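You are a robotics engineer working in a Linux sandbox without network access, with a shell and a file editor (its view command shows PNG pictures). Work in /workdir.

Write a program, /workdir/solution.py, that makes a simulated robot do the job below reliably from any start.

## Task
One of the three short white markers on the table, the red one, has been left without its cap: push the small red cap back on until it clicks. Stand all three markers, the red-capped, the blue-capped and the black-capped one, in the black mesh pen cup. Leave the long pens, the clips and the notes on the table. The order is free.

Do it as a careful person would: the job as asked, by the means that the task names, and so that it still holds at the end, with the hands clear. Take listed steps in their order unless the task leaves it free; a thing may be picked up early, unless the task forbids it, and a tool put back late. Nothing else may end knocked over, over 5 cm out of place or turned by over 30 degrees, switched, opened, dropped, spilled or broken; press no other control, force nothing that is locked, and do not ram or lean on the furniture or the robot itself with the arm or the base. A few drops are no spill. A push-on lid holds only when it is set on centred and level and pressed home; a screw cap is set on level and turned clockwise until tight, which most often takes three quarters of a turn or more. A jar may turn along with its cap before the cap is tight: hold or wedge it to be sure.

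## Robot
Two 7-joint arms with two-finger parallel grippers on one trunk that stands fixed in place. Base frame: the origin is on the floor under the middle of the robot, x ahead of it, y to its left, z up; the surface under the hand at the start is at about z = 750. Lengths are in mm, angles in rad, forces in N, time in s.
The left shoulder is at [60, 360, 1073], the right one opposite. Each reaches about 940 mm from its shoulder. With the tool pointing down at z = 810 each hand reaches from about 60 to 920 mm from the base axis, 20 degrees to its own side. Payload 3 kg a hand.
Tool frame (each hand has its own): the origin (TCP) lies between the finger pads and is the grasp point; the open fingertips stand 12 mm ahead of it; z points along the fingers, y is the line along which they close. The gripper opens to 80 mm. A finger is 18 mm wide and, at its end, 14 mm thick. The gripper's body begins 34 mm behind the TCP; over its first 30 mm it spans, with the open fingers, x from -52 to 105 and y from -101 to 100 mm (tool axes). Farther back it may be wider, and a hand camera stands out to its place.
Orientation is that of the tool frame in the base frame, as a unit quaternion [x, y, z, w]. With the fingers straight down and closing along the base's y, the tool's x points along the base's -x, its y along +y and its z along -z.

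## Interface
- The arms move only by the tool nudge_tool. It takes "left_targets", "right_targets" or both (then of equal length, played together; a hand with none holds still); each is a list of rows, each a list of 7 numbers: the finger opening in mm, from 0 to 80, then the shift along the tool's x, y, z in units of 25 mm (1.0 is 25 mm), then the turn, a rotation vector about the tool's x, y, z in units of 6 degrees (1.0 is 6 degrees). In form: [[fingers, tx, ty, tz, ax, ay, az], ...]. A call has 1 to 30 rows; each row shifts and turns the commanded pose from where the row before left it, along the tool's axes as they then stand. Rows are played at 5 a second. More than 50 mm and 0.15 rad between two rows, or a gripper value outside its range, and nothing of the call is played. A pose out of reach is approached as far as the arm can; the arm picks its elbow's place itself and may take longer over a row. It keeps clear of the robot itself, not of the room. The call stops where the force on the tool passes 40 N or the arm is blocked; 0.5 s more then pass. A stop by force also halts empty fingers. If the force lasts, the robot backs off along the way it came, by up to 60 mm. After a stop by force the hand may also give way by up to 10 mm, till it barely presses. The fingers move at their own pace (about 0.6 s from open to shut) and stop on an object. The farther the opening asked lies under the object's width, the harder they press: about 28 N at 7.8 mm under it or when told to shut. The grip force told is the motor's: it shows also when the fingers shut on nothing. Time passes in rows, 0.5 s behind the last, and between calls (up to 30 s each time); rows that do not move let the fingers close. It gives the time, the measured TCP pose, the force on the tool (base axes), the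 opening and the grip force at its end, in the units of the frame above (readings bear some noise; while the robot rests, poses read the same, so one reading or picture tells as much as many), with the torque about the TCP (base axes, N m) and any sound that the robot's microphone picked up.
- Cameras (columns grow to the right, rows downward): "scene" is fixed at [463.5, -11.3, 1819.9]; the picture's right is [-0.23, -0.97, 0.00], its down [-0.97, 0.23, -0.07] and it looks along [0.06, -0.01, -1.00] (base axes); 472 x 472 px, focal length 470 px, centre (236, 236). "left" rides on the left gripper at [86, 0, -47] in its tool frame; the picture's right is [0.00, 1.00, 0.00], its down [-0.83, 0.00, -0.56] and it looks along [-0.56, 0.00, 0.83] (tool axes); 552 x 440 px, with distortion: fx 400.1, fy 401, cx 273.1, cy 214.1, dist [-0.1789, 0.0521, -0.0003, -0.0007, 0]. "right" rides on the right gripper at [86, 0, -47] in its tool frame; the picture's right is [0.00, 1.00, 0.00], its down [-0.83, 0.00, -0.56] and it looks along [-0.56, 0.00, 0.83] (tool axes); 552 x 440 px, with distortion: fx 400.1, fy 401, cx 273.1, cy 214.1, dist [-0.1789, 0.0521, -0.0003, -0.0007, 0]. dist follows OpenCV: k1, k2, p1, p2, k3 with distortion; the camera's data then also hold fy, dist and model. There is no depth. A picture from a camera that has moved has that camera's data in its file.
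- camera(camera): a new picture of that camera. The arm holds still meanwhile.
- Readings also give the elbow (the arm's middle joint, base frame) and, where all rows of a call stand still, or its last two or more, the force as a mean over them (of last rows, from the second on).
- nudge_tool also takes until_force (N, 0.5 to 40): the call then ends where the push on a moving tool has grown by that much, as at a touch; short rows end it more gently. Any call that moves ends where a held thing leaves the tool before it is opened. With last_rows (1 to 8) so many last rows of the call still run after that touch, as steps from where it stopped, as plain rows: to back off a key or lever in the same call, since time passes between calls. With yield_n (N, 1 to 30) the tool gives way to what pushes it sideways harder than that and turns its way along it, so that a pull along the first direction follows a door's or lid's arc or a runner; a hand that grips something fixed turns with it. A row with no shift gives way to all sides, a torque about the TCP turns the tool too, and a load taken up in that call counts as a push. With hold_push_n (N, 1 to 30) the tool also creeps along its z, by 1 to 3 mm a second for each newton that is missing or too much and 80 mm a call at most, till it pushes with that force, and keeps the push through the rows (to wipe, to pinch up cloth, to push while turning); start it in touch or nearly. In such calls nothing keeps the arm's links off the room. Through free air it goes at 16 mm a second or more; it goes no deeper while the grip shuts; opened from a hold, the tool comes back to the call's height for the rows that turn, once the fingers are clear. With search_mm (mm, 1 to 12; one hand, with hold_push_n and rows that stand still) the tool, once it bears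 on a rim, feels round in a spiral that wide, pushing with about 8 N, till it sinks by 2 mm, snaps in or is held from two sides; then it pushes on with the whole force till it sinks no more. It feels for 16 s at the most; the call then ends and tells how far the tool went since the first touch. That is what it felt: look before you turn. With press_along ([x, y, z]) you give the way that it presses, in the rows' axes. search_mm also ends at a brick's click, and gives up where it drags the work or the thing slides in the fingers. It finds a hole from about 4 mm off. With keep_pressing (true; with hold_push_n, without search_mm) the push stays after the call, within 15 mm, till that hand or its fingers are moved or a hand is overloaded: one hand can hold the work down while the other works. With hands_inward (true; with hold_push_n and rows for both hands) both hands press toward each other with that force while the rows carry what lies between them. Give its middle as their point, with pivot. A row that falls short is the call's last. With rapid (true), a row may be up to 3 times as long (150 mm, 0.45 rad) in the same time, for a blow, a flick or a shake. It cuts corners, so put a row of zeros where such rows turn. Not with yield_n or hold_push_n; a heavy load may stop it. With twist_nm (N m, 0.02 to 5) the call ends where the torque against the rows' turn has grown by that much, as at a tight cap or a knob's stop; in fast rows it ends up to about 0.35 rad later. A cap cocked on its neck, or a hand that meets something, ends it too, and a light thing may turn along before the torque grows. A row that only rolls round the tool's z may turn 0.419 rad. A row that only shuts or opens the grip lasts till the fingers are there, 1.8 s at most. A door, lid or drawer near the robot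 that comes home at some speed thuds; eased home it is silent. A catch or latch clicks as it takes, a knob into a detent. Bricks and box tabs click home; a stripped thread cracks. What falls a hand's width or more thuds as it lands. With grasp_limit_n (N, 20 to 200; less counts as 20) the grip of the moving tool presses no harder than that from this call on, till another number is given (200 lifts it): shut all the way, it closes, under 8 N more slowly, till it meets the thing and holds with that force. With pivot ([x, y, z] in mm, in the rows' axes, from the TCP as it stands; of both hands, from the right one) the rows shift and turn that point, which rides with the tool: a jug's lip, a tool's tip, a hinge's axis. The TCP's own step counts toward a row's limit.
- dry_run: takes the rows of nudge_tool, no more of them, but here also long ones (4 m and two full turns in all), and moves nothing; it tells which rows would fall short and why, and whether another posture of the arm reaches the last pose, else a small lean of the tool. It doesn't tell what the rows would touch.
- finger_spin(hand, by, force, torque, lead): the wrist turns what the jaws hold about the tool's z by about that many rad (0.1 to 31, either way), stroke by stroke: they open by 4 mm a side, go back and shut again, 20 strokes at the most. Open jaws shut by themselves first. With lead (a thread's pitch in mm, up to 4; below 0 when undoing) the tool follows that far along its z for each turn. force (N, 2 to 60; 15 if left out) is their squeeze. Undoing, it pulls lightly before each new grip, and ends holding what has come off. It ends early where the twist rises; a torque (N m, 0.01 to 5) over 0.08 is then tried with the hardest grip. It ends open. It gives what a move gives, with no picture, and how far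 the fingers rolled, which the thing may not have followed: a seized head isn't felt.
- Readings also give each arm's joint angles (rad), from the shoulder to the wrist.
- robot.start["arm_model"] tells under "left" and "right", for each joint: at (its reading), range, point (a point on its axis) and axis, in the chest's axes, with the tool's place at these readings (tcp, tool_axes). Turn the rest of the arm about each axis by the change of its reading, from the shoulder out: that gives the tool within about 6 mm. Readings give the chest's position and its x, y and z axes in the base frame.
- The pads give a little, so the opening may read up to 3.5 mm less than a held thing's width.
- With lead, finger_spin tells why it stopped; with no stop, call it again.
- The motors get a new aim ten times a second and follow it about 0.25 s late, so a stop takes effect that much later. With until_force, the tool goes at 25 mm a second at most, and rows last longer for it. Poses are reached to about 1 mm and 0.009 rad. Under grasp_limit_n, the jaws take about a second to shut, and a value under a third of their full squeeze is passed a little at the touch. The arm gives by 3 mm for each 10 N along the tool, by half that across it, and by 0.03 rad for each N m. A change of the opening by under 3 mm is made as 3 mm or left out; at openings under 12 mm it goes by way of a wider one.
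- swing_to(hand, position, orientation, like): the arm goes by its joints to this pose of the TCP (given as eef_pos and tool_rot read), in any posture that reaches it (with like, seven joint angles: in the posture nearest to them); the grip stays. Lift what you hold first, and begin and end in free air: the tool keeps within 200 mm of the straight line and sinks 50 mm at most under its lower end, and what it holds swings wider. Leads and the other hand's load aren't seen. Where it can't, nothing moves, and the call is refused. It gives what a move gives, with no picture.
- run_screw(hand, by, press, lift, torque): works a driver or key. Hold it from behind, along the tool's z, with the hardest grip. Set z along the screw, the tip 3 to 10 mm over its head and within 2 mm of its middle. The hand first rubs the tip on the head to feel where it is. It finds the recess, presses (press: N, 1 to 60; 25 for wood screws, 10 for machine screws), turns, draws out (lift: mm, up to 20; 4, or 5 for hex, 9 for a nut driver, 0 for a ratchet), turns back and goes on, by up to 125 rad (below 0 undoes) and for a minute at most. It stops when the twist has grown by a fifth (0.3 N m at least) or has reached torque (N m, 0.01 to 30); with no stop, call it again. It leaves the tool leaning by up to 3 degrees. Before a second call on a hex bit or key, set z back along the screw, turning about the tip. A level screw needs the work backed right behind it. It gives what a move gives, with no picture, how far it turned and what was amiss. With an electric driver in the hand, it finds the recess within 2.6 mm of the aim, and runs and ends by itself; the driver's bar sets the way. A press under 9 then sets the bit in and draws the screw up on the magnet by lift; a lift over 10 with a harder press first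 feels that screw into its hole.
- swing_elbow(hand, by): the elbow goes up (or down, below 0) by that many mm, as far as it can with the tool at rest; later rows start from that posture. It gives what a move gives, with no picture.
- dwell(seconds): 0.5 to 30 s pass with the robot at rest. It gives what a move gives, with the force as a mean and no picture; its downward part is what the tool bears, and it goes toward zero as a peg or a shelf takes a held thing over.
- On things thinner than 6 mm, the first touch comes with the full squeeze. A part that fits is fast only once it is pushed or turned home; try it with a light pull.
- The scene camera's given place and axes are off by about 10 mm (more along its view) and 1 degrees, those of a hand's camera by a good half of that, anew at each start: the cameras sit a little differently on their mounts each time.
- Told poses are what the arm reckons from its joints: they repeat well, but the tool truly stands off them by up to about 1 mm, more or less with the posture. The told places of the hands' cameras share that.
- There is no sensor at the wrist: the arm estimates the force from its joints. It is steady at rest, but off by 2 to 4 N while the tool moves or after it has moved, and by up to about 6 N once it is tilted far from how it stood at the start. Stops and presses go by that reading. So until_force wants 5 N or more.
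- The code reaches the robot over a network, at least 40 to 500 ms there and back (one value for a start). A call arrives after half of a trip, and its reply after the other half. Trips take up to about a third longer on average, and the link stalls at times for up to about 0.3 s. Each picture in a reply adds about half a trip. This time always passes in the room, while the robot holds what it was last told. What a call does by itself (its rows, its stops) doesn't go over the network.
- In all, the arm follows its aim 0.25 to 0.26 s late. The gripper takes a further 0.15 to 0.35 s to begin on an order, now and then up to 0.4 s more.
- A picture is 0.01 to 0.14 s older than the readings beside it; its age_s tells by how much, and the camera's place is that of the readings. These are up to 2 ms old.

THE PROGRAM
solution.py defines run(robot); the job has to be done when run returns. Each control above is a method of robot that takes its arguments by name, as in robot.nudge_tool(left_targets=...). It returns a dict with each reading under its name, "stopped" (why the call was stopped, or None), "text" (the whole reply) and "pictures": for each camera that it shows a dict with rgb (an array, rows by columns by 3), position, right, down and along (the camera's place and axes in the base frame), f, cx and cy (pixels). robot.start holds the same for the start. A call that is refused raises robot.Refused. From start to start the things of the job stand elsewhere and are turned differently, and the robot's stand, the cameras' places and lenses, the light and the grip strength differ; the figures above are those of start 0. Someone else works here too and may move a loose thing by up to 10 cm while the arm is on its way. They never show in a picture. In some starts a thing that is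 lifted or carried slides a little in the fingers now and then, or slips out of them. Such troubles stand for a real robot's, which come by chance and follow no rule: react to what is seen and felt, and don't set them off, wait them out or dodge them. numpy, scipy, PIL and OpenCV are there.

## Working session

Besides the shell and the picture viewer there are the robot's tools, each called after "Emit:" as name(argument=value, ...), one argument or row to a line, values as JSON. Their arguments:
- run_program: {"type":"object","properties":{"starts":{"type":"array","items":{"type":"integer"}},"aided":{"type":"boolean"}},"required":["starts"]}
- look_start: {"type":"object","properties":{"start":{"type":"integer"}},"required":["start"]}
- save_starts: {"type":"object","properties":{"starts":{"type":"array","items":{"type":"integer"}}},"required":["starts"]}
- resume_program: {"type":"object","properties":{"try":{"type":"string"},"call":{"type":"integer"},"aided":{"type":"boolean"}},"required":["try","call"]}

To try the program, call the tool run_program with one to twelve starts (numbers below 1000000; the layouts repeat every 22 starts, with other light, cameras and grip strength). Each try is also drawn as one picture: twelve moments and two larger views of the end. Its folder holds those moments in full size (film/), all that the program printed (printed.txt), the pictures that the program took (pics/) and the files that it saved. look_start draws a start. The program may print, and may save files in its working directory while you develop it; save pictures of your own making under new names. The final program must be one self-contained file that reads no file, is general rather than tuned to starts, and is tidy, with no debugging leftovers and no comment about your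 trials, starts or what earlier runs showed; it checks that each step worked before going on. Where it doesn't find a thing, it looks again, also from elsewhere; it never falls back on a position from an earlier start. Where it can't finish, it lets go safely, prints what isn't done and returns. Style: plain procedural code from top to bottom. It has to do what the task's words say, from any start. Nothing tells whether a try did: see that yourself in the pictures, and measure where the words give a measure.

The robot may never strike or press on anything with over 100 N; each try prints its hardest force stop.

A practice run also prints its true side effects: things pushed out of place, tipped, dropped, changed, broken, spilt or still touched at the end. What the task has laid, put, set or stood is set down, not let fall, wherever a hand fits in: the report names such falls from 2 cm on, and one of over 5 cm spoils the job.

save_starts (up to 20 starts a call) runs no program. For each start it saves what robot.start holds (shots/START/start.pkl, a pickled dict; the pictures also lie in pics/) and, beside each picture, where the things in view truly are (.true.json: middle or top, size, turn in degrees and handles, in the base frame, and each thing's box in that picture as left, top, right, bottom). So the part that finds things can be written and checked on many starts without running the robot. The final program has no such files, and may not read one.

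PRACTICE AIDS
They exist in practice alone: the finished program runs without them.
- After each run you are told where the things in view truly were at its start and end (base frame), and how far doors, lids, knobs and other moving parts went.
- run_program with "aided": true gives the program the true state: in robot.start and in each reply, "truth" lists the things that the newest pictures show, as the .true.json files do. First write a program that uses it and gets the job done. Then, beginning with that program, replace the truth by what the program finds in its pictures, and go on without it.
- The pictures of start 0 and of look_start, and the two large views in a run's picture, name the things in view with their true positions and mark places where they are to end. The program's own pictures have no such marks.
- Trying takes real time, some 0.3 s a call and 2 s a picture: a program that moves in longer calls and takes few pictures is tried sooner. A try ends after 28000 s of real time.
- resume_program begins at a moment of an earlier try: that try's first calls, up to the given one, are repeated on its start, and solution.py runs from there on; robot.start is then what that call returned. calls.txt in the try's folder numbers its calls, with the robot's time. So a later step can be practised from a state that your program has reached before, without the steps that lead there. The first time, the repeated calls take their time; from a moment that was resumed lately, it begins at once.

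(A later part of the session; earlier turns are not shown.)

```bash
cd /workdir && cat p_flow.py
```

```text
# ---------------------------------------------------------------- searching

TABLE_MIDDLE = np.array([640.0, 0.0, TABLE])
LANES = [(-15.0, 0.0), (-8.0, 12.5), (-8.0, -12.5)]  # places for the fingers in the cup: outward, to the left
STANDING_LEAN, HOVER = 7.0, 130.0
SEARCH_PLACES = [np.array([x, y, TABLE]) for y in (-300.0, -100.0, 100.0, 300.0) for x in (420.0, 560.0, 700.0, 840.0)]


def other(hand):
    return HANDS[1 - HANDS.index(hand)]


def view_place(state, first_hand, place, turn=0.0):
    """Aims a hand's camera at a place on the table. Gives the hand that did, or None if it is out of reach."""
    for hand in (first_hand, other(first_hand)):
        for pitch in (0.0, -15.0, -28.0):
            axes = downward(heading(place - shoulder(hand)) - turn * SIDE[hand], pitch)
            offset, sight = axes @ state['mount'][hand][0], axes @ state['mount'][hand][1][:, 2]
            tcp = place + sight * (TRAVEL_HEIGHT + offset[2] - place[2]) / sight[2] - offset
            if stretch(hand, tcp, axes) < ARM_REACH - 25.0:
                park(state, other(hand))
                travel(state, hand, (tcp, axes))
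                return hand
    return None


def marker_near(camera, place, colour, half):
    """The marker of this colour around a place, with the point at which it is to be gripped."""
    markers = find_markers(camera, place, half, 1.0)
    DEBUG('markers', [(m['colour'], m['capped'], m['rear'].round(1), round(heading(m['direction']), 1), round(float(m['fit']), 2), m['whole']) for m in markers if m['fit'] > -0.2])
    markers = [marker for marker in markers if marker['colour'] == colour and marker['whole'] and marker['fit'] > 0.15]
    if not markers:
        return None
    marker = max(markers, key=lambda marker: marker['fit'])
    length = CAPPED_LENGTH if marker['capped'] else BARE_LENGTH
    return dict(marker, grip=marker['rear'] + 29.0 * marker['direction'], ahead=length - 29.0)


def search_marker(state, colour):
    seen = find_markers(state['scene'], TABLE_MIDDLE, 400.0, 2.0)
    DEBUG('scene markers', [(m['colour'], m['capped'], m['rear'].round(), round(heading(m['direction'])), round(float(m['fit']), 2)) for m in seen if m['fit'] > -0.1])
    seen = sorted((marker for marker in seen if marker['fit'] > 0.0),
                  key=lambda marker: (marker['colour'] != colour, -marker['fit']))
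    for place in [marker['rear'] + 48.0 * marker['direction'] for marker in seen[:5]] + SEARCH_PLACES:
        hand = view_place(state, 'right', place)
        marker = hand and marker_near(look(state, hand), place, colour, 170.0)
        if marker:
            return marker
    raise RuntimeError('the marker is nowhere to be seen')


def outline_near(camera, place, half):
    outlines = [cap_outline(camera, spot) for spot in red_spots(camera, place, half, 1.0)]
    return next((outline for outline in outlines if outline), None)


def cap_from(outlines, mouths):
    """The cap that has these outlines, with the point at which it is to be gripped."""
    cap = fit_cap(outlines, mouths) if all(outlines) else None
    DEBUG('cap', cap)
    if cap is None or cap['error'] > 1.2:
        return None
    direction, ahead = (-UP, 21.0) if cap['mouth'][2] else (cap['mouth'], 15.0)
    return dict(cap, direction=direction, grip=cap['middle'] + (CAP_LENGTH / 2 - ahead) * direction, ahead=ahead)


def search_cap(state):
    for place in red_spots(state['scene'], TABLE_MIDDLE, 400.0, 2.0) + SEARCH_PLACES:
        hand = view_place(state, 'left', place)
        first = hand and outline_near(look(state, hand), place, 170.0)
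        rough = first and cap_from([first], [-UP, *COMPASS[::6]])
        hand = rough and view_place(state, 'left', rough['middle'], turn=70.0)
        cap = hand and cap_from([first, outline_near(look(state, hand), rough['middle'], 40.0)], [-UP, *COMPASS[::4]])
        if cap:
            return cap
    raise RuntimeError('the red cap is nowhere to be seen')


def pose_in_cup(cup, lane, slant):
    """The left hand's pose when the marker that hangs in it at this slant stands in the cup, leaning to the robot."""
    outward = level(heading(cup - shoulder('left')))
    for lean in np.arange(slant + STANDING_LEAN, 34.0, 2.0):
        height = CUP_FLOOR + HANGING_LENGTH * np.cos(np.radians(lean - slant))
        place = cup + np.c_[outward, np.cross(UP, outward), UP] @ [*lane, height]
        axes = downward(heading(-outward), lean)
        if stretch('left', place + HOVER * UP, axes) < ARM_REACH - 5.0:
            break
    return place, axes


def hover_over_cup(state, cup, lane=LANES[0], slant=0.0):
    """Centres the left hand over the cup near the given place. Gives its picture of it, or None if there is no cup."""
    for _ in range(3):
        place, axes = pose_in_cup(cup, lane, slant)
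        if stretch('left', place, axes) > ARM_REACH:
            return None
        travel(state, 'left', (place + HOVER * UP, axes), TRAVEL_HEIGHT + 80.0)
        camera = look(state, 'left')
        found, contrast = find_cup(camera, cup, 130.0)
        DEBUG('over cup', cup, found, round(float(contrast), 2))
        if contrast < 0.2:
            return None
        if contrast > 0.3 and np.linalg.norm(found - cup) < 35.0:
            state['cup'] = centre_cup(camera, found)
            DEBUG('rim', state['cup'])
            return camera
        cup = found
    return None


def search_cup(state):
    """Finds the cup and gives the colours that show in it."""
    for place in [find_cup(state['scene'], TABLE_MIDDLE, 400.0)[0]] + SEARCH_PLACES[:3:-1]:
        camera = hover_over_cup(state, place)
        if camera:
            return colours_in_cup(camera, state['cup'])
    raise RuntimeError('the cup is nowhere to be seen')


def survey(state):
    for hand in HANDS:
        park(state, hand)
    picture = take_picture(state, 'scene')
    state['scene'] = camera_from(picture, *told_camera(picture))
    return search_cup(state)


# ---------------------------------------------------------------- picking up and putting down

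HAND_BOXES = (((-65, 35), (-101, 101), (-100, -34)), ((35, 105), (-35, 35), (-70, -34)), ((-9, 9), (-35, 35), (-34, 12)))
HAND_POINTS = np.vstack([np.stack(np.meshgrid(*(np.linspace(*span, 12) for span in box)), -1).reshape(-1, 3)
                         for box in HAND_BOXES])
WORKING_PITCH = 18.0


def cup_clearance(cup, place, axes):
    points = place + HAND_POINTS @ axes.T
    low = points[points[:, 2] < TABLE + CUP_HEIGHT + 20.0]
    return np.linalg.norm((low - cup)[:, :2], axis=1).min() - CUP_RADIUS


def plan_grasp(state, thing, hands, pitches=(WORKING_PITCH,), ends=(180.0,)):
    """The best grasp that is within reach and clear of the cup. By default the thing points to the camera's side."""
    standing, grasps = bool(thing['direction'][2]), []
    for hand in hands:
        easy = easy_yaw(hand, thing['grip'])
        if standing:
            choices = [(easy + turn, 0.0, 0.0) for turn in range(-150, 151, 15)]
        else:
            choices = [(heading(thing['direction']) + end + skew, pitch, abs(skew))
                       for end in ends for pitch in pitches for skew in range(-50, 51, 5)]
        for yaw, pitch, skew in choices:
            axes, twist = downward(yaw, pitch), abs(wrapped(yaw - easy))
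            place = thing['grip'] - (0.0 if standing else 9.0) * axes[:, 2]
            reach, clearance = stretch(hand, place, axes), cup_clearance(state['cup'], place, axes)
            blocked = any(np.linalg.norm(place - old['place']) < 25.0 and np.trace(axes.T @ old['axes']) > 2.85
                          for old in state['blocked'])
            if twist < WRIST_RANGE and reach < ARM_REACH and clearance > 8.0 and not blocked:
                cost = skew + 0.3 * abs(pitch) + 0.02 * twist + 0.5 * max(0.0, reach - 690.0) + 2.0 * max(0.0, 25.0 - clearance)
                grasps.append({'cost': cost, 'hand': hand, 'place': place, 'axes': axes, 'pitch': pitch,
                               'opening': 26.0 + 0.4 * skew})
    return min(grasps, key=lambda grasp: grasp['cost'], default=None)


def close_on(state, thing, grasp):
    """Comes down on a thing, grips it, notes how it lies in the hand and lifts it."""
    hand, standing = grasp['hand'], bool(thing['direction'][2])
    state['opening'][hand] = grasp['opening']
    move(state, hand, (np.r_[grasp['place'][:2], state['pose'][hand][0][2]], grasp['axes']))
    touched = feel(state, hand, grasp['place'] + (0.0 if standing else 5.0) * UP - state['pose'][hand][0], 5.0, 8.0)
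    if not (standing or touched):
        require(feel(state, hand, -14.0 * UP, 1.5, 5.0), 'the fingers found no table')
    if state['pose'][hand][0][2] > grasp['place'][2] + 5.0:
        state['blocked'].append(grasp)
        raise RuntimeError('the hand met something on the way down')
    set_fingers(state, hand, 0.0)
    require(grips(state, hand), 'the grasp missed')
    place, axes = state['pose'][hand]
    across = axes[:, 1]
    direction = unit(thing['direction'] - (thing['direction'] @ across) * across)
    grip = (axes.T @ (thing['grip'] - place)) * [1.0, 0.0, 1.0]
    state['held'][hand] = {'grip': grip, 'direction': axes.T @ direction, 'ahead': thing['ahead'], 'pitch': grasp['pitch']}
    DEBUG('held', state['held'][hand])
    shift(state, hand, 30.0 * UP, step=10.0)
    check_holds(state)


def pick_up_marker(state, marker):
    grasp = plan_grasp(state, marker, ['right'])
    park(state, 'left')
    travel(state, 'right', (np.r_[grasp['place'][:2], TRAVEL_HEIGHT], grasp['axes']))
    marker = marker_near(look(state, 'right'), marker['grip'] + 20.0 * marker['direction'], marker['colour'], 120.0)
    grasp = marker and plan_grasp(state, marker, ['right'])
    require(grasp, 'the marker is no longer where it was')
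    close_on(state, marker, grasp)


def pick_up_cap(state, cap):
    state['opening']['left'] = 34.0
    grasp = plan_grasp(state, cap, ['left'])
    for height, tolerance in ((TRAVEL_HEIGHT, 15.0), (TABLE + 60.0, 6.0)):
        travel(state, 'left', (np.r_[grasp['place'][:2], height], grasp['axes']))
        seen = cap_from([outline_near(look(state, 'left', beyond_fingers=False), cap['middle'], 40.0)], [cap['mouth']])
        require(seen and np.linalg.norm(seen['middle'] - cap['middle']) < tolerance, 'the cap is no longer where it was')
        cap, grasp = seen, plan_grasp(state, seen, ['left'])
        require(grasp, 'the cap is out of reach')
    close_on(state, cap, grasp)


def clear_spot(state, hand):
    """A bare patch of the table on this hand's side."""
    wanted = np.array([490.0, 160.0 * SIDE[hand], TABLE])
    colours, _, points = top_view(state['scene'], wanted, 240.0, 4.0)
    shade = cv2.GaussianBlur(np.log(colours + 10.0), (0, 0), 1.0)
    edges = cv2.morphologyEx(shade, cv2.MORPH_GRADIENT, np.ones((5, 5), np.uint8)).max(-1)
    clutter = cv2.blur(np.maximum(edges - 0.25, 0.0), (41, 41))
    near_cup = np.maximum(190.0 - np.linalg.norm(points - state['cup'], axis=-1), 0.0)
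    cost = 3000.0 * clutter + 10.0 * near_cup + np.linalg.norm(points - wanted, axis=-1)
    cost[(np.abs(points - wanted) > 120.0).any(-1)] = np.inf
    return points[np.unravel_index(np.argmin(cost), cost.shape)]


def put_down(state, hand):
    """Sets what the hand holds down on a bare patch of the table."""
    hold, spot = state['held'][hand], clear_spot(state, hand)
    axes = downward(heading(spot - shoulder(hand)) + 110.0 * SIDE[hand] * (hold['pitch'] > 30.0), hold['pitch'])
    end = axes @ (hold['grip'] + hold['ahead'] * hold['direction'])
    place = spot - np.r_[end[:2] / 3.0, 0.0] + (max(FINGERTIP, -end[2]) + 16.0) * UP
    travel(state, hand, (place, axes), TRAVEL_HEIGHT + max(0.0, hold['ahead'] - 15.0) * hold['direction'][2] ** 4)
    feel(state, hand, -26.0 * UP, 1.5, 5.0)
    del state['held'][hand]
    set_fingers(state, hand, 26.0)
    park(state, hand)


def relocate(state, thing):
    """Takes a thing that lies awkwardly in any way that works, and lays it on a bare patch."""
    grasp = plan_grasp(state, thing, HANDS, pitches=(-30.0, -15.0, 0.0, 15.0, 30.0), ends=(0.0, 180.0))
    require(grasp, 'no hand can get at it')
    park(state, other(grasp['hand']))
    travel(state, grasp['hand'], (np.r_[grasp['place'][:2], TRAVEL_HEIGHT], grasp['axes']))
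    close_on(state, thing, grasp)
    put_down(state, grasp['hand'])


# ---------------------------------------------------------------- work between the two hands

MEETING_PLACE, MEETING_HEADING = np.array([505.0, 0.0, TABLE + 95.0]), 105.0
WAITING_AXES = downward(MEETING_HEADING + 180.0, WORKING_PITCH)
ASIDE = np.array([0.0, 1.0, 0.0])


def carrying(hold, point, way, across):
    """The pose that has the held thing's grip at a point and its end pointing this way, the fingers closing across."""
    fingers = np.array([0.0, 1.0, 0.0])
    axes = (np.c_[way, across, np.cross(way, across)]
            @ np.c_[hold['direction'], fingers, np.cross(hold['direction'], fingers)].T)
    return point - axes @ hold['grip'], axes


def held_end(state, hand):
    """Where the held thing's end should be, and the way it points."""
    (place, axes), hold = state['pose'][hand], state['held'][hand]
    return place + axes @ (hold['grip'] + hold['ahead'] * hold['direction']), axes @ hold['direction']


def meet(state, left_hold, gap):
    """Holds the marker up and brings the left hand in line with it, this far from its end."""
    rise, twist, lift = (45.0, 90.0, 0.0) if left_hold['direction'][2] > 0.9 else (70.0, -70.0, 40.0)
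    across = level(MEETING_HEADING - 90.0)
    way = turned(across, rise) @ level(MEETING_HEADING)
    point = MEETING_PLACE + (70.0 if np.linalg.norm((state['cup'] - MEETING_PLACE)[:2]) < 190.0 else lift) * UP
    right = carrying(state['held']['right'], point, way, across)
    distance = state['held']['right']['ahead'] + gap + left_hold['ahead']
    left = carrying(left_hold, point + distance * way, -way, turned(way, twist) @ across)
    ready = {'left': (left[0] + 35.0 * way, left[1]), 'right': (right[0] - 200.0 * ASIDE + 40.0 * UP, WAITING_AXES)}
    if not is_at(state, 'right', right):
        for hand in HANDS if 'left' in state['held'] else reversed(HANDS):
            travel(state, hand, ready[hand])
        move(state, 'right', (ready['right'][0], right[1]), (right[0] - 120.0 * ASIDE, right[1]), right)
    move(state, 'left', ready['left'])
    require(not feel(state, 'left', left[0] - state['pose']['left'][0], 5.0, 8.0), 'the hands touched too early')


def line_up_cap(state, gap):
    """Brings the cap's mouth right before the tip. Each camera tells the offset along its own fingers' line."""
    for _ in range(6):
        camera = look(state, 'right', beyond_fingers=False)
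        (tip, way), across = held_end(state, 'right'), state['pose']['right'][1][:, 1]
        seen_tip, mouth = tip_and_mouth(camera, tip, way, across)
        require(seen_tip is not None, 'the tip is not in sight')
        if mouth is None:
            feel(state, 'left', -4.0 * way, 2.0, 8.0)
            continue
        errors = np.r_[seen_tip - mouth + [gap, 0.0], 0.0]
        camera = look(state, 'left', beyond_fingers=False)
        place, fingers = state['pose']['left'][0], state['pose']['left'][1][:, 1]
        seen_tip = tip_and_mouth(camera, tip, way, fingers)[0]
        if seen_tip is not None:
            require(abs(seen_tip[1]) < 7.0, 'the marker has turned in the fingers')
            errors[2] = (tip + seen_tip[0] * way - place) @ fingers + seen_tip[1]
        DEBUG('line up', errors, seen_tip, mouth)
        if seen_tip is not None and np.abs(errors[1:]).max() < 0.8:
            return gap - errors[0]
        shift(state, 'left', np.linalg.solve([way, across, fingers], errors), step=3.0)
        check_holds(state)
    raise RuntimeError('the cap could not be lined up')


def push_cap_on(state):
    meet(state, state['held']['left'], 10.0)
    for _ in range(3):
        gap = line_up_cap(state, 9.0)
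        start, way = state['pose']['left'], held_end(state, 'right')[1]
        state['heard'] = ''
        feel(state, 'left', -(gap + 13.0) * way, 2.0, 8.0)
        entered = (start[0] - state['pose']['left'][0]) @ way > gap + 9.0
        for _ in range(12 * entered):
            if 'snap' in state['heard'] or state['reading']['left_contact_force'] @ way > 32.0:
                break
            shift(state, 'left', -2.0 * way, step=1.0)
            check_holds(state)
        if 'snap' in state['heard']:
            del state['held']['left']
            state['held']['right']['ahead'] += CAPPED_LENGTH - BARE_LENGTH
            set_fingers(state, 'left', 44.0)
            shift(state, 'left', 50.0 * way, step=15.0)
            return
        move(state, 'left', start, step=5.0)
    # A cap that stood on its closed end has to be set down aslant, so that it comes to lie.
    state['held']['left']['pitch'] = state['held']['left']['pitch'] or 35.0
    raise RuntimeError('the cap did not click')


def hand_over(state):
    """Passes the capped marker to the left hand, which takes it by the cap from above."""
    lean = np.degrees(np.arccos(-pose_in_cup(state['cup'], LANES[1], 0.0)[1][2, 2]))
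    slant = min(lean - STANDING_LEAN, 16.0)
    hold = {'grip': np.zeros(3), 'direction': turned([0, 1, 0], -slant)[:, 2], 'ahead': HANGING_LENGTH,
            'pitch': 60.0, 'slant': slant}
    state['opening']['left'] = 44.0
    meet(state, dict(hold, ahead=0.0), 24.0)
    camera = look(state, 'right')
    (top, way), across = held_end(state, 'right'), state['pose']['right'][1][:, 1]
    slide = barrel_end(camera, top - CAP_LENGTH * way, way, across)
    DEBUG('slide', slide)
    require(slide is not None and -7.0 < slide < 10.0, 'the marker has slid in the fingers')
    place = top + (slide - CAPPED_LENGTH + HANGING_LENGTH) * way
    require(not feel(state, 'left', place - state['pose']['left'][0], 5.0, 8.0), 'the hands touched too early')
    set_fingers(state, 'left', 0.0)
    require(grips(state, 'left'), 'the left hand missed the marker')
    state['held'] = {'left': hold}
    set_fingers(state, 'right', 30.0)
    place, axes = state['pose']['right']
    move(state, 'right', (place - 50.0 * axes[:, 2], axes), (place - 170.0 * ASIDE + 80.0 * UP, axes), step=25.0)
    park(state, 'right')
    check_holds(state)


def stand_in_cup(state, count):
    """Lowers the marker into the cup beside those already there, until it stands on the bottom, and lets go."""
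    slant = state['held']['left']['slant']
    for attempt, tolerance in enumerate((7.0, 7.0, 12.0, 18.0)):
        lane = LANES[(count + attempt) % len(LANES)]
        require(hover_over_cup(state, state['cup'], lane, slant), 'the cup is no longer where it was')
        check_holds(state)
        place, axes = pose_in_cup(state['cup'], lane, slant)
        move(state, 'left', (place + (HOVER - 10.0) * UP, axes))
        touched = (feel(state, 'left', place + 12.0 * UP - state['pose']['left'][0], 5.0, 8.0)
                   or feel(state, 'left', -26.0 * UP, 1.5, 5.0))
        inside = cup_is_at(look(state, 'left'), state['cup'])
        DEBUG('cup touch', touched, state['pose']['left'][0] - place, inside)
        if touched and inside and state['pose']['left'][0][2] - place[2] < tolerance:
            del state['held']['left']
            set_fingers(state, 'left', 14.5)
            shift(state, 'left', 45.0 * UP, step=10.0)
            return
        move(state, 'left', (place + HOVER * UP, axes), step=15.0)
    raise RuntimeError('the marker did not reach the bottom of the cup')


# ---------------------------------------------------------------- the job

ATTEMPTS = 7


def bring_to_cup(state, colour, count):
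    marker = search_marker(state, colour)
    if not plan_grasp(state, marker, ['right']):
        return relocate(state, marker)
    cap = None if marker['capped'] else search_cap(state)
    if cap and not plan_grasp(state, cap, ['left']):
        return relocate(state, cap)
    pick_up_marker(state, marker)
    if cap:
        aside = min(-330.0, cap['middle'][1] - 280.0)
        travel(state, 'right', (np.array([470.0, aside, TRAVEL_HEIGHT]), WAITING_AXES))
        check_holds(state)
        pick_up_cap(state, cap)
        push_cap_on(state)
    hand_over(state)
    stand_in_cup(state, count)


def clear_hands(state):
    """Draws the hands apart, sets down whatever they still hold and parks them."""
    for hand in HANDS:
        set_fingers(state, hand, state['opening'][hand])
        if not (hand in state['held'] and grips(state, hand)):
            state['held'].pop(hand, None)
            set_fingers(state, hand, max(state['opening'][hand], 26.0))
    apart = state['pose']['left'][0] - state['pose']['right'][0]
    if np.linalg.norm(apart) < 260.0:
        shift(state, 'left', 50.0 * unit(apart) + 10.0 * UP, step=20.0)
        shift(state, 'right', 20.0 * UP - 220.0 * ASIDE, step=20.0)
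    for hand in sorted(HANDS, key=lambda hand: hand in state['held']):
        if hand in state['held']:
            put_down(state, hand)
        park(state, hand)


def recover(state):
    for _ in range(4):
        try:
            return clear_hands(state)
        except (RuntimeError, state['robot'].Refused) as problem:
            print('While clearing the hands:', problem)


def run(robot):
    start = robot.start
    mounts = {hand: told_mount(start, hand) for hand in HANDS}
    state = {'robot': robot, 'reading': start, 'pose': {hand: told_pose(start, hand) for hand in HANDS},
             'opening': {hand: 80.0 for hand in HANDS}, 'told mount': mounts, 'mount': dict(mounts),
             'held': {}, 'blocked': [], 'heard': ''}
    for hand in HANDS:
        calibrate(state, hand)

    attempts, done = {'black': 0, 'blue': 0, 'red': 0}, set()
    for _ in range(3 * ATTEMPTS + 1):
        try:
            showing = survey(state)
            done |= showing - {'white'} or ({'black'} if showing else set())
            waiting = [colour for colour in attempts if colour not in done and attempts[colour] < ATTEMPTS]
            if not waiting:
                break
            attempts[waiting[0]] += 1
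            DEBUG('=== attempt', waiting[0], attempts, done)
            bring_to_cup(state, waiting[0], len(done))
        except (RuntimeError, robot.Refused) as problem:
            print('Starting over:', problem)
            DEBUG('!!! setback', problem)
            recover(state)
    recover(state)
    missing = [colour for colour in attempts if colour not in done]
    print(f'Not done: the {" and the ".join(missing)} marker is not in the cup.' if missing else 'All three markers are in the cup.')
```

```bash
cd /workdir && cat p_camera.py p_marker.py
```

```text
# ---------------------------------------------------------------- cameras

def camera_from(picture, place, axes):
    dist = picture.get('dist')
    return {'rgb': picture['rgb'].astype(np.float32), 'place': place, 'axes': axes,
            'f': np.array([picture['f'], picture.get('fy', picture['f'])], float),
            'centre': np.array([picture['cx'], picture['cy']], float),
            'dist': np.zeros(5) if dist is None else np.array(dist, float),
            'limit': np.array(picture['rgb'].shape[1::-1]) - 1.0}


def told_camera(picture):
    axes = np.column_stack([picture['right'], picture['down'], picture['along']]).astype(float)
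    return np.array(picture['position'], float), Rot.from_matrix(axes).as_matrix()


def told_mount(reading, hand):
    """The hand camera's place and axes in the tool frame."""
    (tcp, tool), (place, axes) = told_pose(reading, hand), told_camera(reading['pictures'][hand])
    return tool.T @ (place - tcp), tool.T @ axes


def project(camera, points):
    """Pixels of base-frame points; points that the camera can't see lie far outside the picture."""
    local = (points - camera['place']) @ camera['axes']
    depth = np.maximum(local[..., 2], 1e-3)
    x, y = local[..., 0] / depth, local[..., 1] / depth
    k1, k2, p1, p2, k3 = camera['dist']
    r2 = np.minimum(x * x + y * y, 4.0)
    radial = 1 + r2 * (k1 + r2 * (k2 + r2 * k3))
    pixels = np.stack([x * radial + 2 * p1 * x * y + p2 * (r2 + 2 * x * x),
                       y * radial + p1 * (r2 + 2 * y * y) + 2 * p2 * x * y], -1) * camera['f'] + camera['centre']
    return np.where((r2 < 4.0)[..., None], pixels, -1000.0)


def sample(camera, points):
    """The colours at a grid of base-frame points, and which of them are in the picture."""
    pixels = project(camera, points).astype(np.float32)
    seen = ((pixels >= 0) & (pixels <= camera['limit'])).all(-1)
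    return cv2.remap(camera['rgb'], pixels, None, cv2.INTER_LINEAR, borderMode=cv2.BORDER_REPLICATE), seen


def grid(origin, row_axis, rows, column_axis, columns):
    return origin + rows[:, None, None] * row_axis + columns[None, :, None] * column_axis


def top_view(camera, middle, half, step):
    """The picture redrawn on the level plane through middle: colours, validity and base-frame points."""
    offsets = np.arange(-half, half + step / 2, step)
    points = grid(middle, level(0), offsets, level(90), offsets)
    return (*sample(camera, points), points)


def pad_outline(opening, ends=(PAD_REAR, PAD_FRONT)):
    """Points on the outline of the pads' dark side faces, and their outward normals (tool frame)."""
    points, normals = [], []
    for side in (-1.0, 1.0):
        for z in np.linspace(PAD_REAR + 2.5, PAD_FRONT - 2.5, 6):
            points.append([PAD_FACE, side * (opening / 2 + PAD_THICKNESS), z])
            normals.append([0.0, side, 0.0])
        for y in side * (opening / 2 + np.linspace(4.0, PAD_THICKNESS - 2.0, 4)):
            points += [[PAD_FACE, y, z] for z in ends]
            normals += [[0.0, 0.0, np.sign(z)] for z in ends]
    return np.array(points), np.array(normals)


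def fit_mount(shots, mount):
    """Finds a hand camera's true mount from its pictures of the finger pads, given as (picture, opening)."""
    def brightness(picture, at, points):
        colours, seen = sample(camera_from(picture, *at), points)
        return np.where(seen, colours.mean(-1), np.nan)

    def corrected(change):
        return mount[0] + change[:3], mount[1] @ Rot.from_rotvec(np.radians(change[3:6])).as_matrix()

    span = np.arange(-22.0, 22.1, 1.0)
    shifts = np.stack(np.meshgrid(span, span, span), -1).reshape(-1, 3)
    score = 0.0
    for picture, opening in shots:
        for point, normal in zip(*pad_outline(opening)):
            outside, inside = (brightness(picture, mount, (point + away * normal - shifts).reshape(len(span), -1, 3))
                               for away in (1.0, -1.0))
            score = score + np.nan_to_num(np.clip(np.log((outside + 5.0) / (inside + 5.0)), -0.4, 0.4), nan=0.1)
    change = np.r_[shifts[np.argmax(score)], np.zeros(4)]

    offsets = np.arange(-2.0, 2.01, 0.05)
    for _ in range(3):
        at, edges = corrected(change), []
        for picture, opening in shots:
            points, normals = pad_outline(opening, ends=(PAD_FRONT,))
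            profiles = brightness(picture, at, points[:, None] + offsets[:, None] * normals[:, None])
            rise = gaussian_filter1d(profiles, 6.0, axis=1, order=1, mode='nearest')
            found = points + offsets[np.argmax(rise, axis=1), None] * normals
            seen = np.isfinite(profiles).all(1)
            edges.append(((found[seen] - at[0]) @ at[1], points[seen], normals[seen]))
        sights, points, normals = (np.vstack(part) for part in zip(*edges))

        def misfit(change):
            place, axes = corrected(change)
            rays = sights @ axes.T
            hits = place + rays * ((PAD_FACE - place[0]) / rays[:, :1])
            errors = np.sum((hits - points) * normals, axis=1) - change[6]
            return np.r_[errors, 0.15 * change / [8.0, 8.0, 8.0, 0.4, 0.4, 0.4, 0.2]]

        change = least_squares(misfit, change, loss='soft_l1', f_scale=0.15).x
    close = np.abs(misfit(change)[:-7]) < 0.3
    DEBUG('mount', change, close.sum(), len(close))
    return corrected(change) if close.sum() > max(12, 0.6 * len(close)) else None


def take_picture(state, name):
    reply = state['robot'].camera(camera=name)
    state['heard'] += str(reply.get('heard') or '')
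    DEBUG_SHOT(state, name, reply)
    return reply['pictures'][name]


def look(state, hand, beyond_fingers=True):
    """A new picture of a hand's camera, as a rule limited to what lies beyond the fingertips."""
    picture = take_picture(state, hand)
    (place, axes), told, true = told_camera(picture), state['told mount'][hand], state['mount'][hand]
    tool = axes @ told[1].T
    tcp = place - tool @ told[0]
    state['pose'][hand] = tcp, tool
    camera = camera_from(picture, tcp + tool @ true[0], tool @ true[1])
    if beyond_fingers:
        fingertip = tcp + tool @ [PAD_FACE, 0.0, FINGERTIP + 1.5]
        camera['limit'][1] = min(camera['limit'][1], project(camera, fingertip)[1])
    return camera


def calibrate(state, hand):
    start = state['robot'].start
    shots = [(start['pictures'][hand], start[hand + '_grip_width'])]
    for opening in (24.0, 40.0, 60.0):
        state['opening'][hand] = opening
        park(state, hand)
        set_fingers(state, hand, opening)
        shots.append((take_picture(state, hand), opening))
        mount = fit_mount(shots[-2:], state['told mount'][hand])
        if mount:
            state['mount'][hand] = mount
            return


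# ---------------------------------------------------------------- finding markers

CAP_LENGTH, CAP_RADIUS = 26.0, 5.5
BARE_LENGTH, BARREL_END, CAPPED_LENGTH = 91.0, 73.0, 99.0
HANGING_LENGTH = 95.0
BARE_OUTLINE = (0.0, 2.0, 5.0, 72.9, BARREL_END, 81.0, 86.0, BARE_LENGTH), (3.0, 4.4, 5.0, 5.0, 4.0, 4.0, 2.0, 0.8)
CAPPED_OUTLINE = (0.0, 2.0, 5.0, 72.9, BARREL_END, 92.0, CAPPED_LENGTH), (3.0, 4.4, 5.0, 5.0, 5.5, 5.5, 3.0)
INK = {'red': (0.85, 0.24, 0.2), 'blue': (0.2, 0.29, 0.75), 'black': (0.21, 0.21, 0.21)}
KINDS = (('red', False), ('red', True), ('blue', True), ('black', True))


def white_bars(camera, middle, half, step):
    """Places and headings of narrow white bars on the table, the clearest first."""
    colours, seen, points = top_view(camera, np.r_[middle[:2], TABLE + 5.0], half, step)
    white = np.where(seen, np.log(colours.min(-1) + 10.0), np.nan).astype(np.float32)
    size, flank = white.shape[0], int(round(9.0 / step))
    best, best_heading = np.zeros((size, size), np.float32), np.zeros((size, size))
    for degrees in range(0, 180, 4):
        turn = cv2.getRotationMatrix2D(((size - 1) / 2, (size - 1) / 2), -degrees, 1.0)
        turn[:, 2] += size // 4
        upright = cv2.warpAffine(white, turn, (size * 3 // 2,) * 2, borderValue=np.nan)
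        ridge = upright - np.maximum(np.roll(upright, flank, 1), np.roll(upright, -flank, 1))
        ridge = cv2.blur(np.nan_to_num(ridge), (int(4.0 / step) | 1, int(12.0 / step) | 1))
        ridge = cv2.erode(ridge, np.ones((int(42.0 / step) | 1, 1), np.uint8))
        ridge = cv2.warpAffine(ridge, turn, (size, size), flags=cv2.INTER_LINEAR | cv2.WARP_INVERSE_MAP)
        best_heading[ridge > best] = degrees
        best = np.maximum(best, ridge)
    bars = []
    while best.max() > 0.12 and len(bars) < 12:
        peak = np.unravel_index(np.argmax(best), best.shape)
        bars.append((points[peak], level(best_heading[peak])))
        offsets = points - points[peak]
        best[(np.abs(offsets @ bars[-1][1]) < 50.0) & (np.abs(offsets @ np.cross(UP, bars[-1][1])) < 8.0)] = 0.0
    return bars


def sideways(camera, place, direction):
    """The level step across a line that, seen by this camera, spans one millimetre of a round barrel."""
    side = np.cross(UP, direction)
    return side / (side @ unit(np.cross(camera['place'] - place, direction)))


def centre_line(camera, place, direction):
    """Moves a rough line onto the middle of the white barrel under it."""
    along, across = np.arange(-24.0, 24.1, 1.0), np.arange(-12.0, 12.01, 0.25)
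    for _ in range(2):
        side = sideways(camera, place, direction)
        white = np.log(sample(camera, grid(place, direction, along, side, across))[0].min(-1) + 10.0)
        rise = gaussian_filter1d(gaussian_filter1d(white, 3.0, axis=1, order=1), 2.0, axis=0)
        middles = across[20:-20][np.argmax(rise[:, :-40] - rise[:, 40:], axis=1)]
        slope, offset = least_squares(lambda line: np.polyval(line, along) - middles, [0.0, np.median(middles)],
                                      loss='soft_l1', f_scale=0.25).x
        place, direction = place + offset * side, unit(direction + slope * side)
    return place, direction


def marker_drawing(colour, capped, across, eye, blur):
    """A marker seen from the eye (its rear end is the origin): its colours, and how much ground light remains."""
    outline = CAPPED_OUTLINE if capped else BARE_OUTLINE
    along = np.arange(-70.0, 141.0)
    slant = (eye[0] - along) / np.hypot(eye[1], eye[2])
    shadow = np.interp(along, *outline, -1, -1)[:, None] - np.abs(across - 5.0 * unit(eye)[1])
    light = 1.0 - 0.8 * cv2.GaussianBlur(np.clip(shadow + 0.5, 0.0, 1.0), (0, 0), 3.0)[..., None]
    paint = np.zeros((len(along), len(across), 3))
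    for height in np.arange(-4.0, 5.1):
        at = along + height * slant
        cover = np.clip(np.interp(at, *outline, -1, -1)[:, None] - np.hypot(across, height) + 0.5, 0.0, 1.0)[..., None]
        white = (at > 5.0) & (at < (BARREL_END if capped else 86.0))
        paint += cover * (np.where(white[:, None], min(0.6 + 0.1 * height, 1.0), INK[colour])[:, None] - paint)
        light *= 1.0 - cover
    return cv2.GaussianBlur(paint, (0, 0), blur), cv2.GaussianBlur(light, (0, 0), blur)[..., None]


def tones(colours):
    """Lightness, redness and blueness, from colours in which the barrel's white is 1."""
    return np.log(np.maximum(colours, 0.14) + 0.06) @ np.array([[0.3, 1.0, 0.0], [0.3, -1.0, -1.0], [0.3, 0.0, 1.0]])


def identify_marker(camera, place, direction):
    """Compares the bar at this line with drawings of the markers and gives the one that fits best."""
    along, across = np.arange(-80.0, 80.1, 1.0), np.arange(-14.0, 14.1, 1.0)
    inner = np.abs(across) <= 8.0
    starts = np.arange(-60, -15)
    rows = (along - starts[:, None] + 70).astype(int)
    blur = 0.8 * np.linalg.norm(place - camera['place']) / camera['f'][0] + 0.2
    fits = []
    for way in (direction, -direction):
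        eye = (camera['place'] - place + 38.0 * way) @ np.c_[way, np.cross(UP, way), UP]
        strip, seen = sample(camera, grid(place, way, along, sideways(camera, place, way), across))
        strip = strip / np.median(strip[np.abs(along) <= 20.0][:, np.abs(across) <= 2.0], axis=(0, 1))
        ground = np.where((strip[:, :1].sum(-1) < strip[:, -1:].sum(-1))[..., None], strip[:, :1], strip[:, -1:])
        found, seen = tones(strip[:, inner]), seen[:, inner]
        plain = np.sum(seen[..., None] * (found - tones(ground)) ** 2, axis=(1, 2))
        for colour, capped in KINDS:
            paint, light = marker_drawing(colour, capped, across, eye, blur)
            drawn = tones(paint[:, inner][rows] + light[:, inner][rows] * ground)
            misfit = seen * np.sum((found - drawn) ** 2, axis=-1)
            errors = misfit.sum(axis=(1, 2))
            k = int(np.clip(np.argmin(errors), 1, len(starts) - 2))
            curve = max(errors[k - 1] - 2 * errors[k] + errors[k + 1], 1e-6)
            start = starts[k] + np.clip(0.5 * (errors[k - 1] - errors[k + 1]) / curve, -1.0, 1.0)
            body = (along > start - 4.0) & (along < start + (CAPPED_LENGTH if capped else BARE_LENGTH) + 4.0)
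            spots = np.arange(0.0, 90.0)
            spots = start + spots - np.where(spots < 80.0, 4.0, 5.0 * capped) * (eye[0] - spots) / np.hypot(eye[1], eye[2])
            spine = np.interp(spots, along, np.sqrt(np.median(misfit[k, :, 7:10], axis=1)))
            flaw = max(spine[1:4].min(), np.percentile(spine[8:70], 90), np.median(spine[77:]) / 1.5)
            fits.append({'colour': colour, 'capped': capped, 'rear': place + start * way, 'direction': way,
                         'parts': [(plain.sum() - errors[k]) / max(plain[body].sum(), 1e-6), spine[1:4].min(), np.percentile(spine[8:70], 90), np.median(spine[77:]) / 1.5],  # DEBUG
                         'error': errors[k], 'whole': bool(seen[body].all()),
                         'fit': (plain.sum() - errors[k]) / max(plain[body].sum(), 1e-6) - flaw})
    return min(fits, key=lambda fit: fit['error'])


def find_markers(camera, middle, half, step):
    return [identify_marker(camera, *centre_line(camera, *bar)) for bar in white_bars(camera, middle, half, step)]
```

```bash
cd /workdir && cat p_cap.py p_debug.py p_fault.py; cat lg.sh sm.sh
```

```text
# ---------------------------------------------------------------- finding the red cap and the cup

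CUP_HEIGHT, CUP_RADIUS, CUP_FOOT_RADIUS, CUP_FLOOR = 96.0, 45.0, 42.5, 4.0
COMPASS = np.array([level(degrees) for degrees in range(0, 360, 15)])


def redness(colours):
    return (colours[..., 0] - colours[..., 1:].max(-1)) / (colours[..., 0] + 20.0)


def red_spots(camera, middle, half, step):
    """Places of small deep red things on the table, the clearest first."""
    colours, seen, points = top_view(camera, np.r_[middle[:2], TABLE + 8.0], half, step)
    red = (redness(colours) * seen).astype(np.float32)
    spot = cv2.GaussianBlur(red, (0, 0), 3.5 / step) - 0.6 * cv2.GaussianBlur(red, (0, 0), 16.0 / step)
    spots = []
    while spot.max() > 0.2 and len(spots) < 4:
        peak = np.unravel_index(np.argmax(spot), spot.shape)
        spots.append(points[peak])
        DEBUG('spot', points[peak], spot[peak])
        spot[np.linalg.norm(points - points[peak], axis=-1) < 30.0] = 0.0
    return spots


def cap_outline(camera, spot):
    """How far the red patch at the spot reaches in each compass direction, or None if it is no cap."""
    step = 0.25
    colours, seen, points = top_view(camera, spot, 45.0, step)
    red = cv2.GaussianBlur(redness(colours), (0, 0), 1.0)
    distance = np.linalg.norm(points - spot, axis=-1)
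    core = np.percentile(red[distance < 4.0], 60)
    for threshold in (0.55 * core, 0.8 * core):
        mask = cv2.morphologyEx((red > threshold).astype(np.uint8), cv2.MORPH_OPEN, np.ones((7, 7), np.uint8))
        labels = cv2.connectedComponents(mask)[1]
        patch = (labels == np.bincount(labels[distance < 4.0]).argmax()) & (mask > 0)
        whole = seen[cv2.dilate(patch.astype(np.uint8), np.ones((7, 7), np.uint8)) > 0].all()
        if core > 0.5 and whole and 80.0 < patch.sum() * step ** 2 < 650.0:
            return camera['place'], spot[2], np.max(points[patch] @ COMPASS.T, axis=0)
    return None


def cap_rings(middle, mouth):
    """Points on the cap's edges, for the cap's middle and the direction in which its mouth opens."""
    rings = [np.c_[radius * COMPASS[:, :2], np.full(len(COMPASS), along)]
             for along, radius in ((CAP_LENGTH / 2, CAP_RADIUS), (-6.0, CAP_RADIUS), (-CAP_LENGTH / 2, 3.7))]
    axes = np.diag([1.0, mouth[2], mouth[2]]) if mouth[2] else np.c_[UP, np.cross(mouth, UP), mouth]
    return middle + np.vstack(rings) @ axes.T


def fit_cap(outlines, mouths):
    """The cap's pose that best explains its outlines, tried from each of the given directions of its mouth."""
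    def pose(mouth, guess):
        height = CAP_LENGTH / 2 if mouth[2] else CAP_RADIUS
        return np.r_[guess[:2], TABLE + height], mouth if mouth[2] else level(heading(mouth) + guess[2])

    def misfit(guess, mouth):
        rings, errors = cap_rings(*pose(mouth, guess)), [0.002 * guess[2:3], 2.0 * guess[3:]]
        for eye, height, reach in outlines:
            shadow = eye + (rings - eye) * (height - eye[2]) / (rings[:, 2:] - eye[2])
            error = np.max(shadow @ COMPASS.T, axis=0) + guess[3] - reach
            offset = COMPASS @ (2.0 * COMPASS.T @ error / len(COMPASS))
            errors.append(error - 0.7 * offset)
        return np.concatenate(errors)

    first = np.r_[2.0 * COMPASS[:, :2].T @ outlines[0][2] / len(COMPASS), 0.0, 0.0]
    fits = [(least_squares(misfit, first, args=(mouth,), diff_step=1e-5, x_scale=[1, 1, 5, 1]), mouth) for mouth in mouths]
    DEBUG('fits', [(f'{heading(pose(m, f.x)[1]):.0f}/{m[2]:.0f}', round(float(np.sqrt(np.mean(f.fun ** 2))), 2), round(f.x[3], 1)) for f, m in fits])
    best, mouth = min(fits, key=lambda fit: fit[0].cost)
    middle, mouth = pose(mouth, best.x)
    return {'middle': middle, 'mouth': mouth, 'error': np.sqrt(np.mean(best.fun ** 2))}


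def cup_contrast(camera, places, margin):
    """For each place: how much darker than its surroundings the outline of a cup standing there is."""
    toward = np.r_[camera['place'][:2], TABLE] - places[:, None]
    flare = (CUP_RADIUS - CUP_FOOT_RADIUS) / CUP_HEIGHT * (camera['place'][2] - TABLE)
    wall_shows = (np.sum(toward * COMPASS, axis=-1) > CUP_FOOT_RADIUS + flare)[..., None]
    radius = np.where(wall_shows, CUP_FOOT_RADIUS, CUP_RADIUS)
    middle = places[:, None] + np.where(wall_shows, 0.0, CUP_HEIGHT) * UP
    (inside, seen_inside), (outside, seen_outside) = (sample(camera, middle + (radius + away) * COMPASS)
                                                      for away in (-margin, margin))
    contrast = np.log((outside.mean(-1) + 5.0) / (inside.mean(-1) + 5.0))
    return np.mean(np.clip(contrast, -0.5, 0.5) * (seen_inside & seen_outside), axis=1)


def find_cup(camera, middle, half):
    """The rough middle of the cup's foot and the contrast of its outline."""
    margin, offsets = 7.0, np.arange(-half, half + 1.0, 5.0)
    blur = 0.4 * margin * camera['f'][0] / np.linalg.norm(middle - camera['place'])
    places = grid(middle, level(0), offsets, level(90), offsets).reshape(-1, 3)
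    contrast = cup_contrast(dict(camera, rgb=cv2.GaussianBlur(camera['rgb'], (0, 0), blur)), places, margin)
    DEBUG('cup', places[np.argmax(contrast)], contrast.max().round(2), contrast[np.linalg.norm(places - places[np.argmax(contrast)], axis=1) > 60].max(initial=0).round(2))
    return places[np.argmax(contrast)], contrast.max()


def centre_cup(camera, cup):
    """Refines the cup's place by fitting a circle to its rim, seen from above."""
    radii = np.arange(CUP_RADIUS - 11.0, CUP_RADIUS + 9.0, 0.25)
    rays = cup + CUP_HEIGHT * UP + COMPASS[:, None] * radii[:, None]
    shade = np.log(sample(camera, rays)[0].mean(-1) + 5.0)
    edges = radii[np.argmax(gaussian_filter1d(shade, 3.0, axis=1, order=1, mode='nearest'), axis=1)]
    circle = least_squares(lambda circle: COMPASS[:, :2] @ circle[:2] + circle[2] - edges, [0.0, 0.0, CUP_RADIUS],
                           loss='soft_l1', f_scale=0.3).x
    return cup + np.r_[circle[:2], 0.0]


def cup_is_at(camera, cup):
    """Whether the cup's dark bottom shows at this place, as against the table around it."""
    rings = [sample(camera, cup + np.linspace(*radii, 6)[:, None, None] * COMPASS) for radii in ((15, 35), (100, 160))]
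    bottom, table = (colours.mean(-1)[seen] for colours, seen in rings)
    DEBUG('bottom', np.percentile(bottom, 30) / np.percentile(table, 75))
    return np.percentile(bottom, 30) < 0.65 * np.percentile(table, 75)


def colours_in_cup(camera, cup):
    """Which of white, blue and red show through the cup's opening."""
    step = 0.5
    colours, seen, points = top_view(camera, cup + CUP_HEIGHT * UP, CUP_RADIUS, step)
    colours = cv2.GaussianBlur(colours, (0, 0), 1.5)
    inside = seen & (np.linalg.norm((points - cup)[..., :2], axis=-1) < CUP_RADIUS - 3.0)
    masks = {'white': colours.min(-1) > 2.0 * np.median(colours.mean(-1)[inside]) + 30.0,
             'blue': redness(colours[..., ::-1]) > 0.35, 'red': redness(colours) > 0.4}
    areas = {name: step ** 2 * cv2.morphologyEx((mask & inside).astype(np.uint8), cv2.MORPH_OPEN, np.ones((6, 6), np.uint8)).sum()
             for name, mask in masks.items()}
    DEBUG('in cup', areas)
    return {name for name, area in areas.items() if area > 25.0}


# ---------------------------------------------------------------- measuring what the hands hold

def tip_and_mouth(camera, tip, way, across):
    """The red tip and the cap's near end, as offsets along way and across from where the tip should be."""
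    step = 0.25
    along, aside = np.arange(-22.0, 36.0, step), np.arange(-16.0, 16.0, step)
    colours, seen = sample(camera, grid(tip, way, along, across, aside))
    red = cv2.GaussianBlur(redness(colours) * seen, (0, 0), 1.0)
    places = np.stack(np.meshgrid(along, aside, indexing='ij'), -1)
    deepest = max(np.percentile(red, 99.8), 0.55)
    for share in (0.7, 0.8, 0.9):
        count, labels = cv2.connectedComponents((red > share * deepest).astype(np.uint8))
        patches = sorted((labels == label for label in range(1, count)), key=lambda patch: -red[patch].max())
        tips = [places[patch] for patch in patches
                if 3.0 < patch.sum() * step ** 2 < 30.0 and np.ptp(places[patch][:, 1]) < 5.0]
        if not tips:
            continue
        point = np.array([tips[0][:, 0].max(), tips[0][:, 1].mean()])
        for cap in (places[patch] for patch in patches):
            mouth = cap[:, 0].min()
            if mouth > point[0] and np.ptp(cap[:, 0]) > 2.5 and np.ptp(cap[:, 1]) > 6.0:
                rim = cap[cap[:, 0] < mouth + 1.8, 1]
                return point, np.array([mouth, (rim.min() + rim.max()) / 2])
        return point, None
    return None, None


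def barrel_end(camera, expected, way, across):
    """How far beyond the expected point the white barrel meets the cap, or None if that doesn't show."""
    along, surface = np.arange(-25.0, 25.0, 0.25), expected + 5.0 * np.cross(across, way)
    white = np.log(sample(camera, grid(surface, way, along, across, np.arange(-2.0, 2.1)))[0].min(-1) + 10.0).mean(1)
    drop = white[:-16] - white[16:]
    edge = np.argmin(gaussian_filter1d(white, 4.0, order=1))
    return along[edge] if drop.max() > 0.5 else None


# ---- development harness
import pickle, sys
np.set_printoptions(precision=1, suppress=True, linewidth=250)
LOG = open('log.txt', 'w'); SHOTS = []; TRUE = {}
def DEBUG(*a): print('   ', *a, file=LOG, flush=True)
def _where():
    f = sys._getframe(2); names = []
    while f and f.f_code.co_name != 'run':
        if f.f_code.co_name not in ('play', '_play', 'move', 'shift', 'look', 'take_picture', 'travel', 'bring_to_cup'): names.append(f.f_code.co_name)
        f = f.f_back
    return '<'.join(names[:2])
def _truth(r):
    t = r.get('truth')
    if t:
        TRUE['now'] = [(x['name'], x['centre'], x.get('yaw'), x.get('tilt')) for x in t if 'marker' in x['name'] or x['name'] == 'pen cup']
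def DEBUG_MOVE(state, h, goal):
    r = state['reading']; _truth(r); p, R = told_pose(r, h); c, Rc = goal
    print(f"{r['time']:.1f}", _where(), h[0], p, 'e', p - c, round(float(np.degrees(Rot.from_matrix(Rc.T @ R).magnitude())), 1), 'F', r[h + '_contact_force'], 'w', [(r[k + '_grip_width'], r[k + '_finger_force']) for k in HANDS], 'q7', r[h + '_joint angles'][6], r.get('heard') or '', (r['stopped'] or '')[:75], file=LOG, flush=True)
def DEBUG_SHOT(state, name, r):
    _truth(r)
    p = dict(r['pictures'][name]); p['rgb'] = cv2.imencode('.png', p['rgb'])[1]
    SHOTS.append(dict(tag=_where(), cam=name, pic=p, told=dict(state['pose']), mount=dict(state['mount']), told_mount=state['told mount'], held=pickle.loads(pickle.dumps(state['held'])), cup=state.get('cup'), true=TRUE.get('now')))
    print('  shot', len(SHOTS) - 1, name, SHOTS[-1]['tag'], [(n.replace(' marker', '').replace('marker ', ''), [round(v) for v in c], y, t) for n, c, y, t in TRUE.get('now', [])], file=LOG, flush=True)
_run = run
def run(robot):
    try: _run(robot)
    finally: pickle.dump(SHOTS, open('shots.pkl', 'wb'))

# ---- practice only: let go of a thing on purpose, to exercise the recovery
FAULTS = {752: ('right', 'travel<bring_to_cup', 1, 0.55), 723: ('left', 'travel<hover_over_cup<stand_in_cup', 1, 0.9),
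          781: ('right', 'move<meet<hand_over', 2, 0.95), 672: ('left', 'travel<hover_over_cup<stand_in_cup', 3, 0.15),
          902: ('right', 'move<meet<push_cap_on', 1, 0.95)}
_play = play; _count = [0]
def play(state, hand, goals, step=40.0, **options):
    cup = [t for t in TRUE.get('now', []) if t[0] == 'pen cup']
    if cup and 'fault' not in TRUE: TRUE['fault'] = min(FAULTS.items(), key=lambda kv: abs(kv[0] - cup[0][1][0]))[1]
    f = sys._getframe(1); names = []
    while f: names.append(f.f_code.co_name); f = f.f_back
    fault = TRUE.get('fault')
    if fault and hand == fault[0] and fault[1] in '<'.join(names[:5]) and hand in state['held']:
        _count[0] += 1
        if _count[0] == fault[2]:
            poses = [p for a, b in zip([state['pose'][hand], *goals], goals) for p in path_to(hand, a, b, step)]
            _play(state, hand, poses[:max(1, int(len(poses) * fault[3]))], 48.0)
            DEBUG('### injected drop', fault)
            for o in (22.0, 0.0):
                state['opening'][hand] = o; _play(state, hand, [state['pose'][hand]])
            return 'the held thing left the tool (injected)'
    return _play(state, hand, goals, step, **options)
#!/bin/bash
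sed -e "s/np.float64//g; s/array//g" /workdir/runs/$1/log.txt
#!/bin/bash
# summary of runs with this prefix
for d in /workdir/runs/$1*; do r=$(basename $d); echo "== $r"
/workdir/lg.sh $r | grep "!!!\|left the tool\|thud\|pop" | cut -c1-200
/workdir/lg.sh $r | grep -o "slide .*\|cup touch.*\|line up \[[^]]*\]" | paste -s | cut -c1-400
/workdir/lg.sh $r | grep "snap" | grep -o "F \[[^]]*\]"
/workdir/lg.sh $r | grep "^  shot" | tail -1 | grep -o "('\(red\|blue\|black\|pen cup\)[^)]*)" | paste -s
done
```

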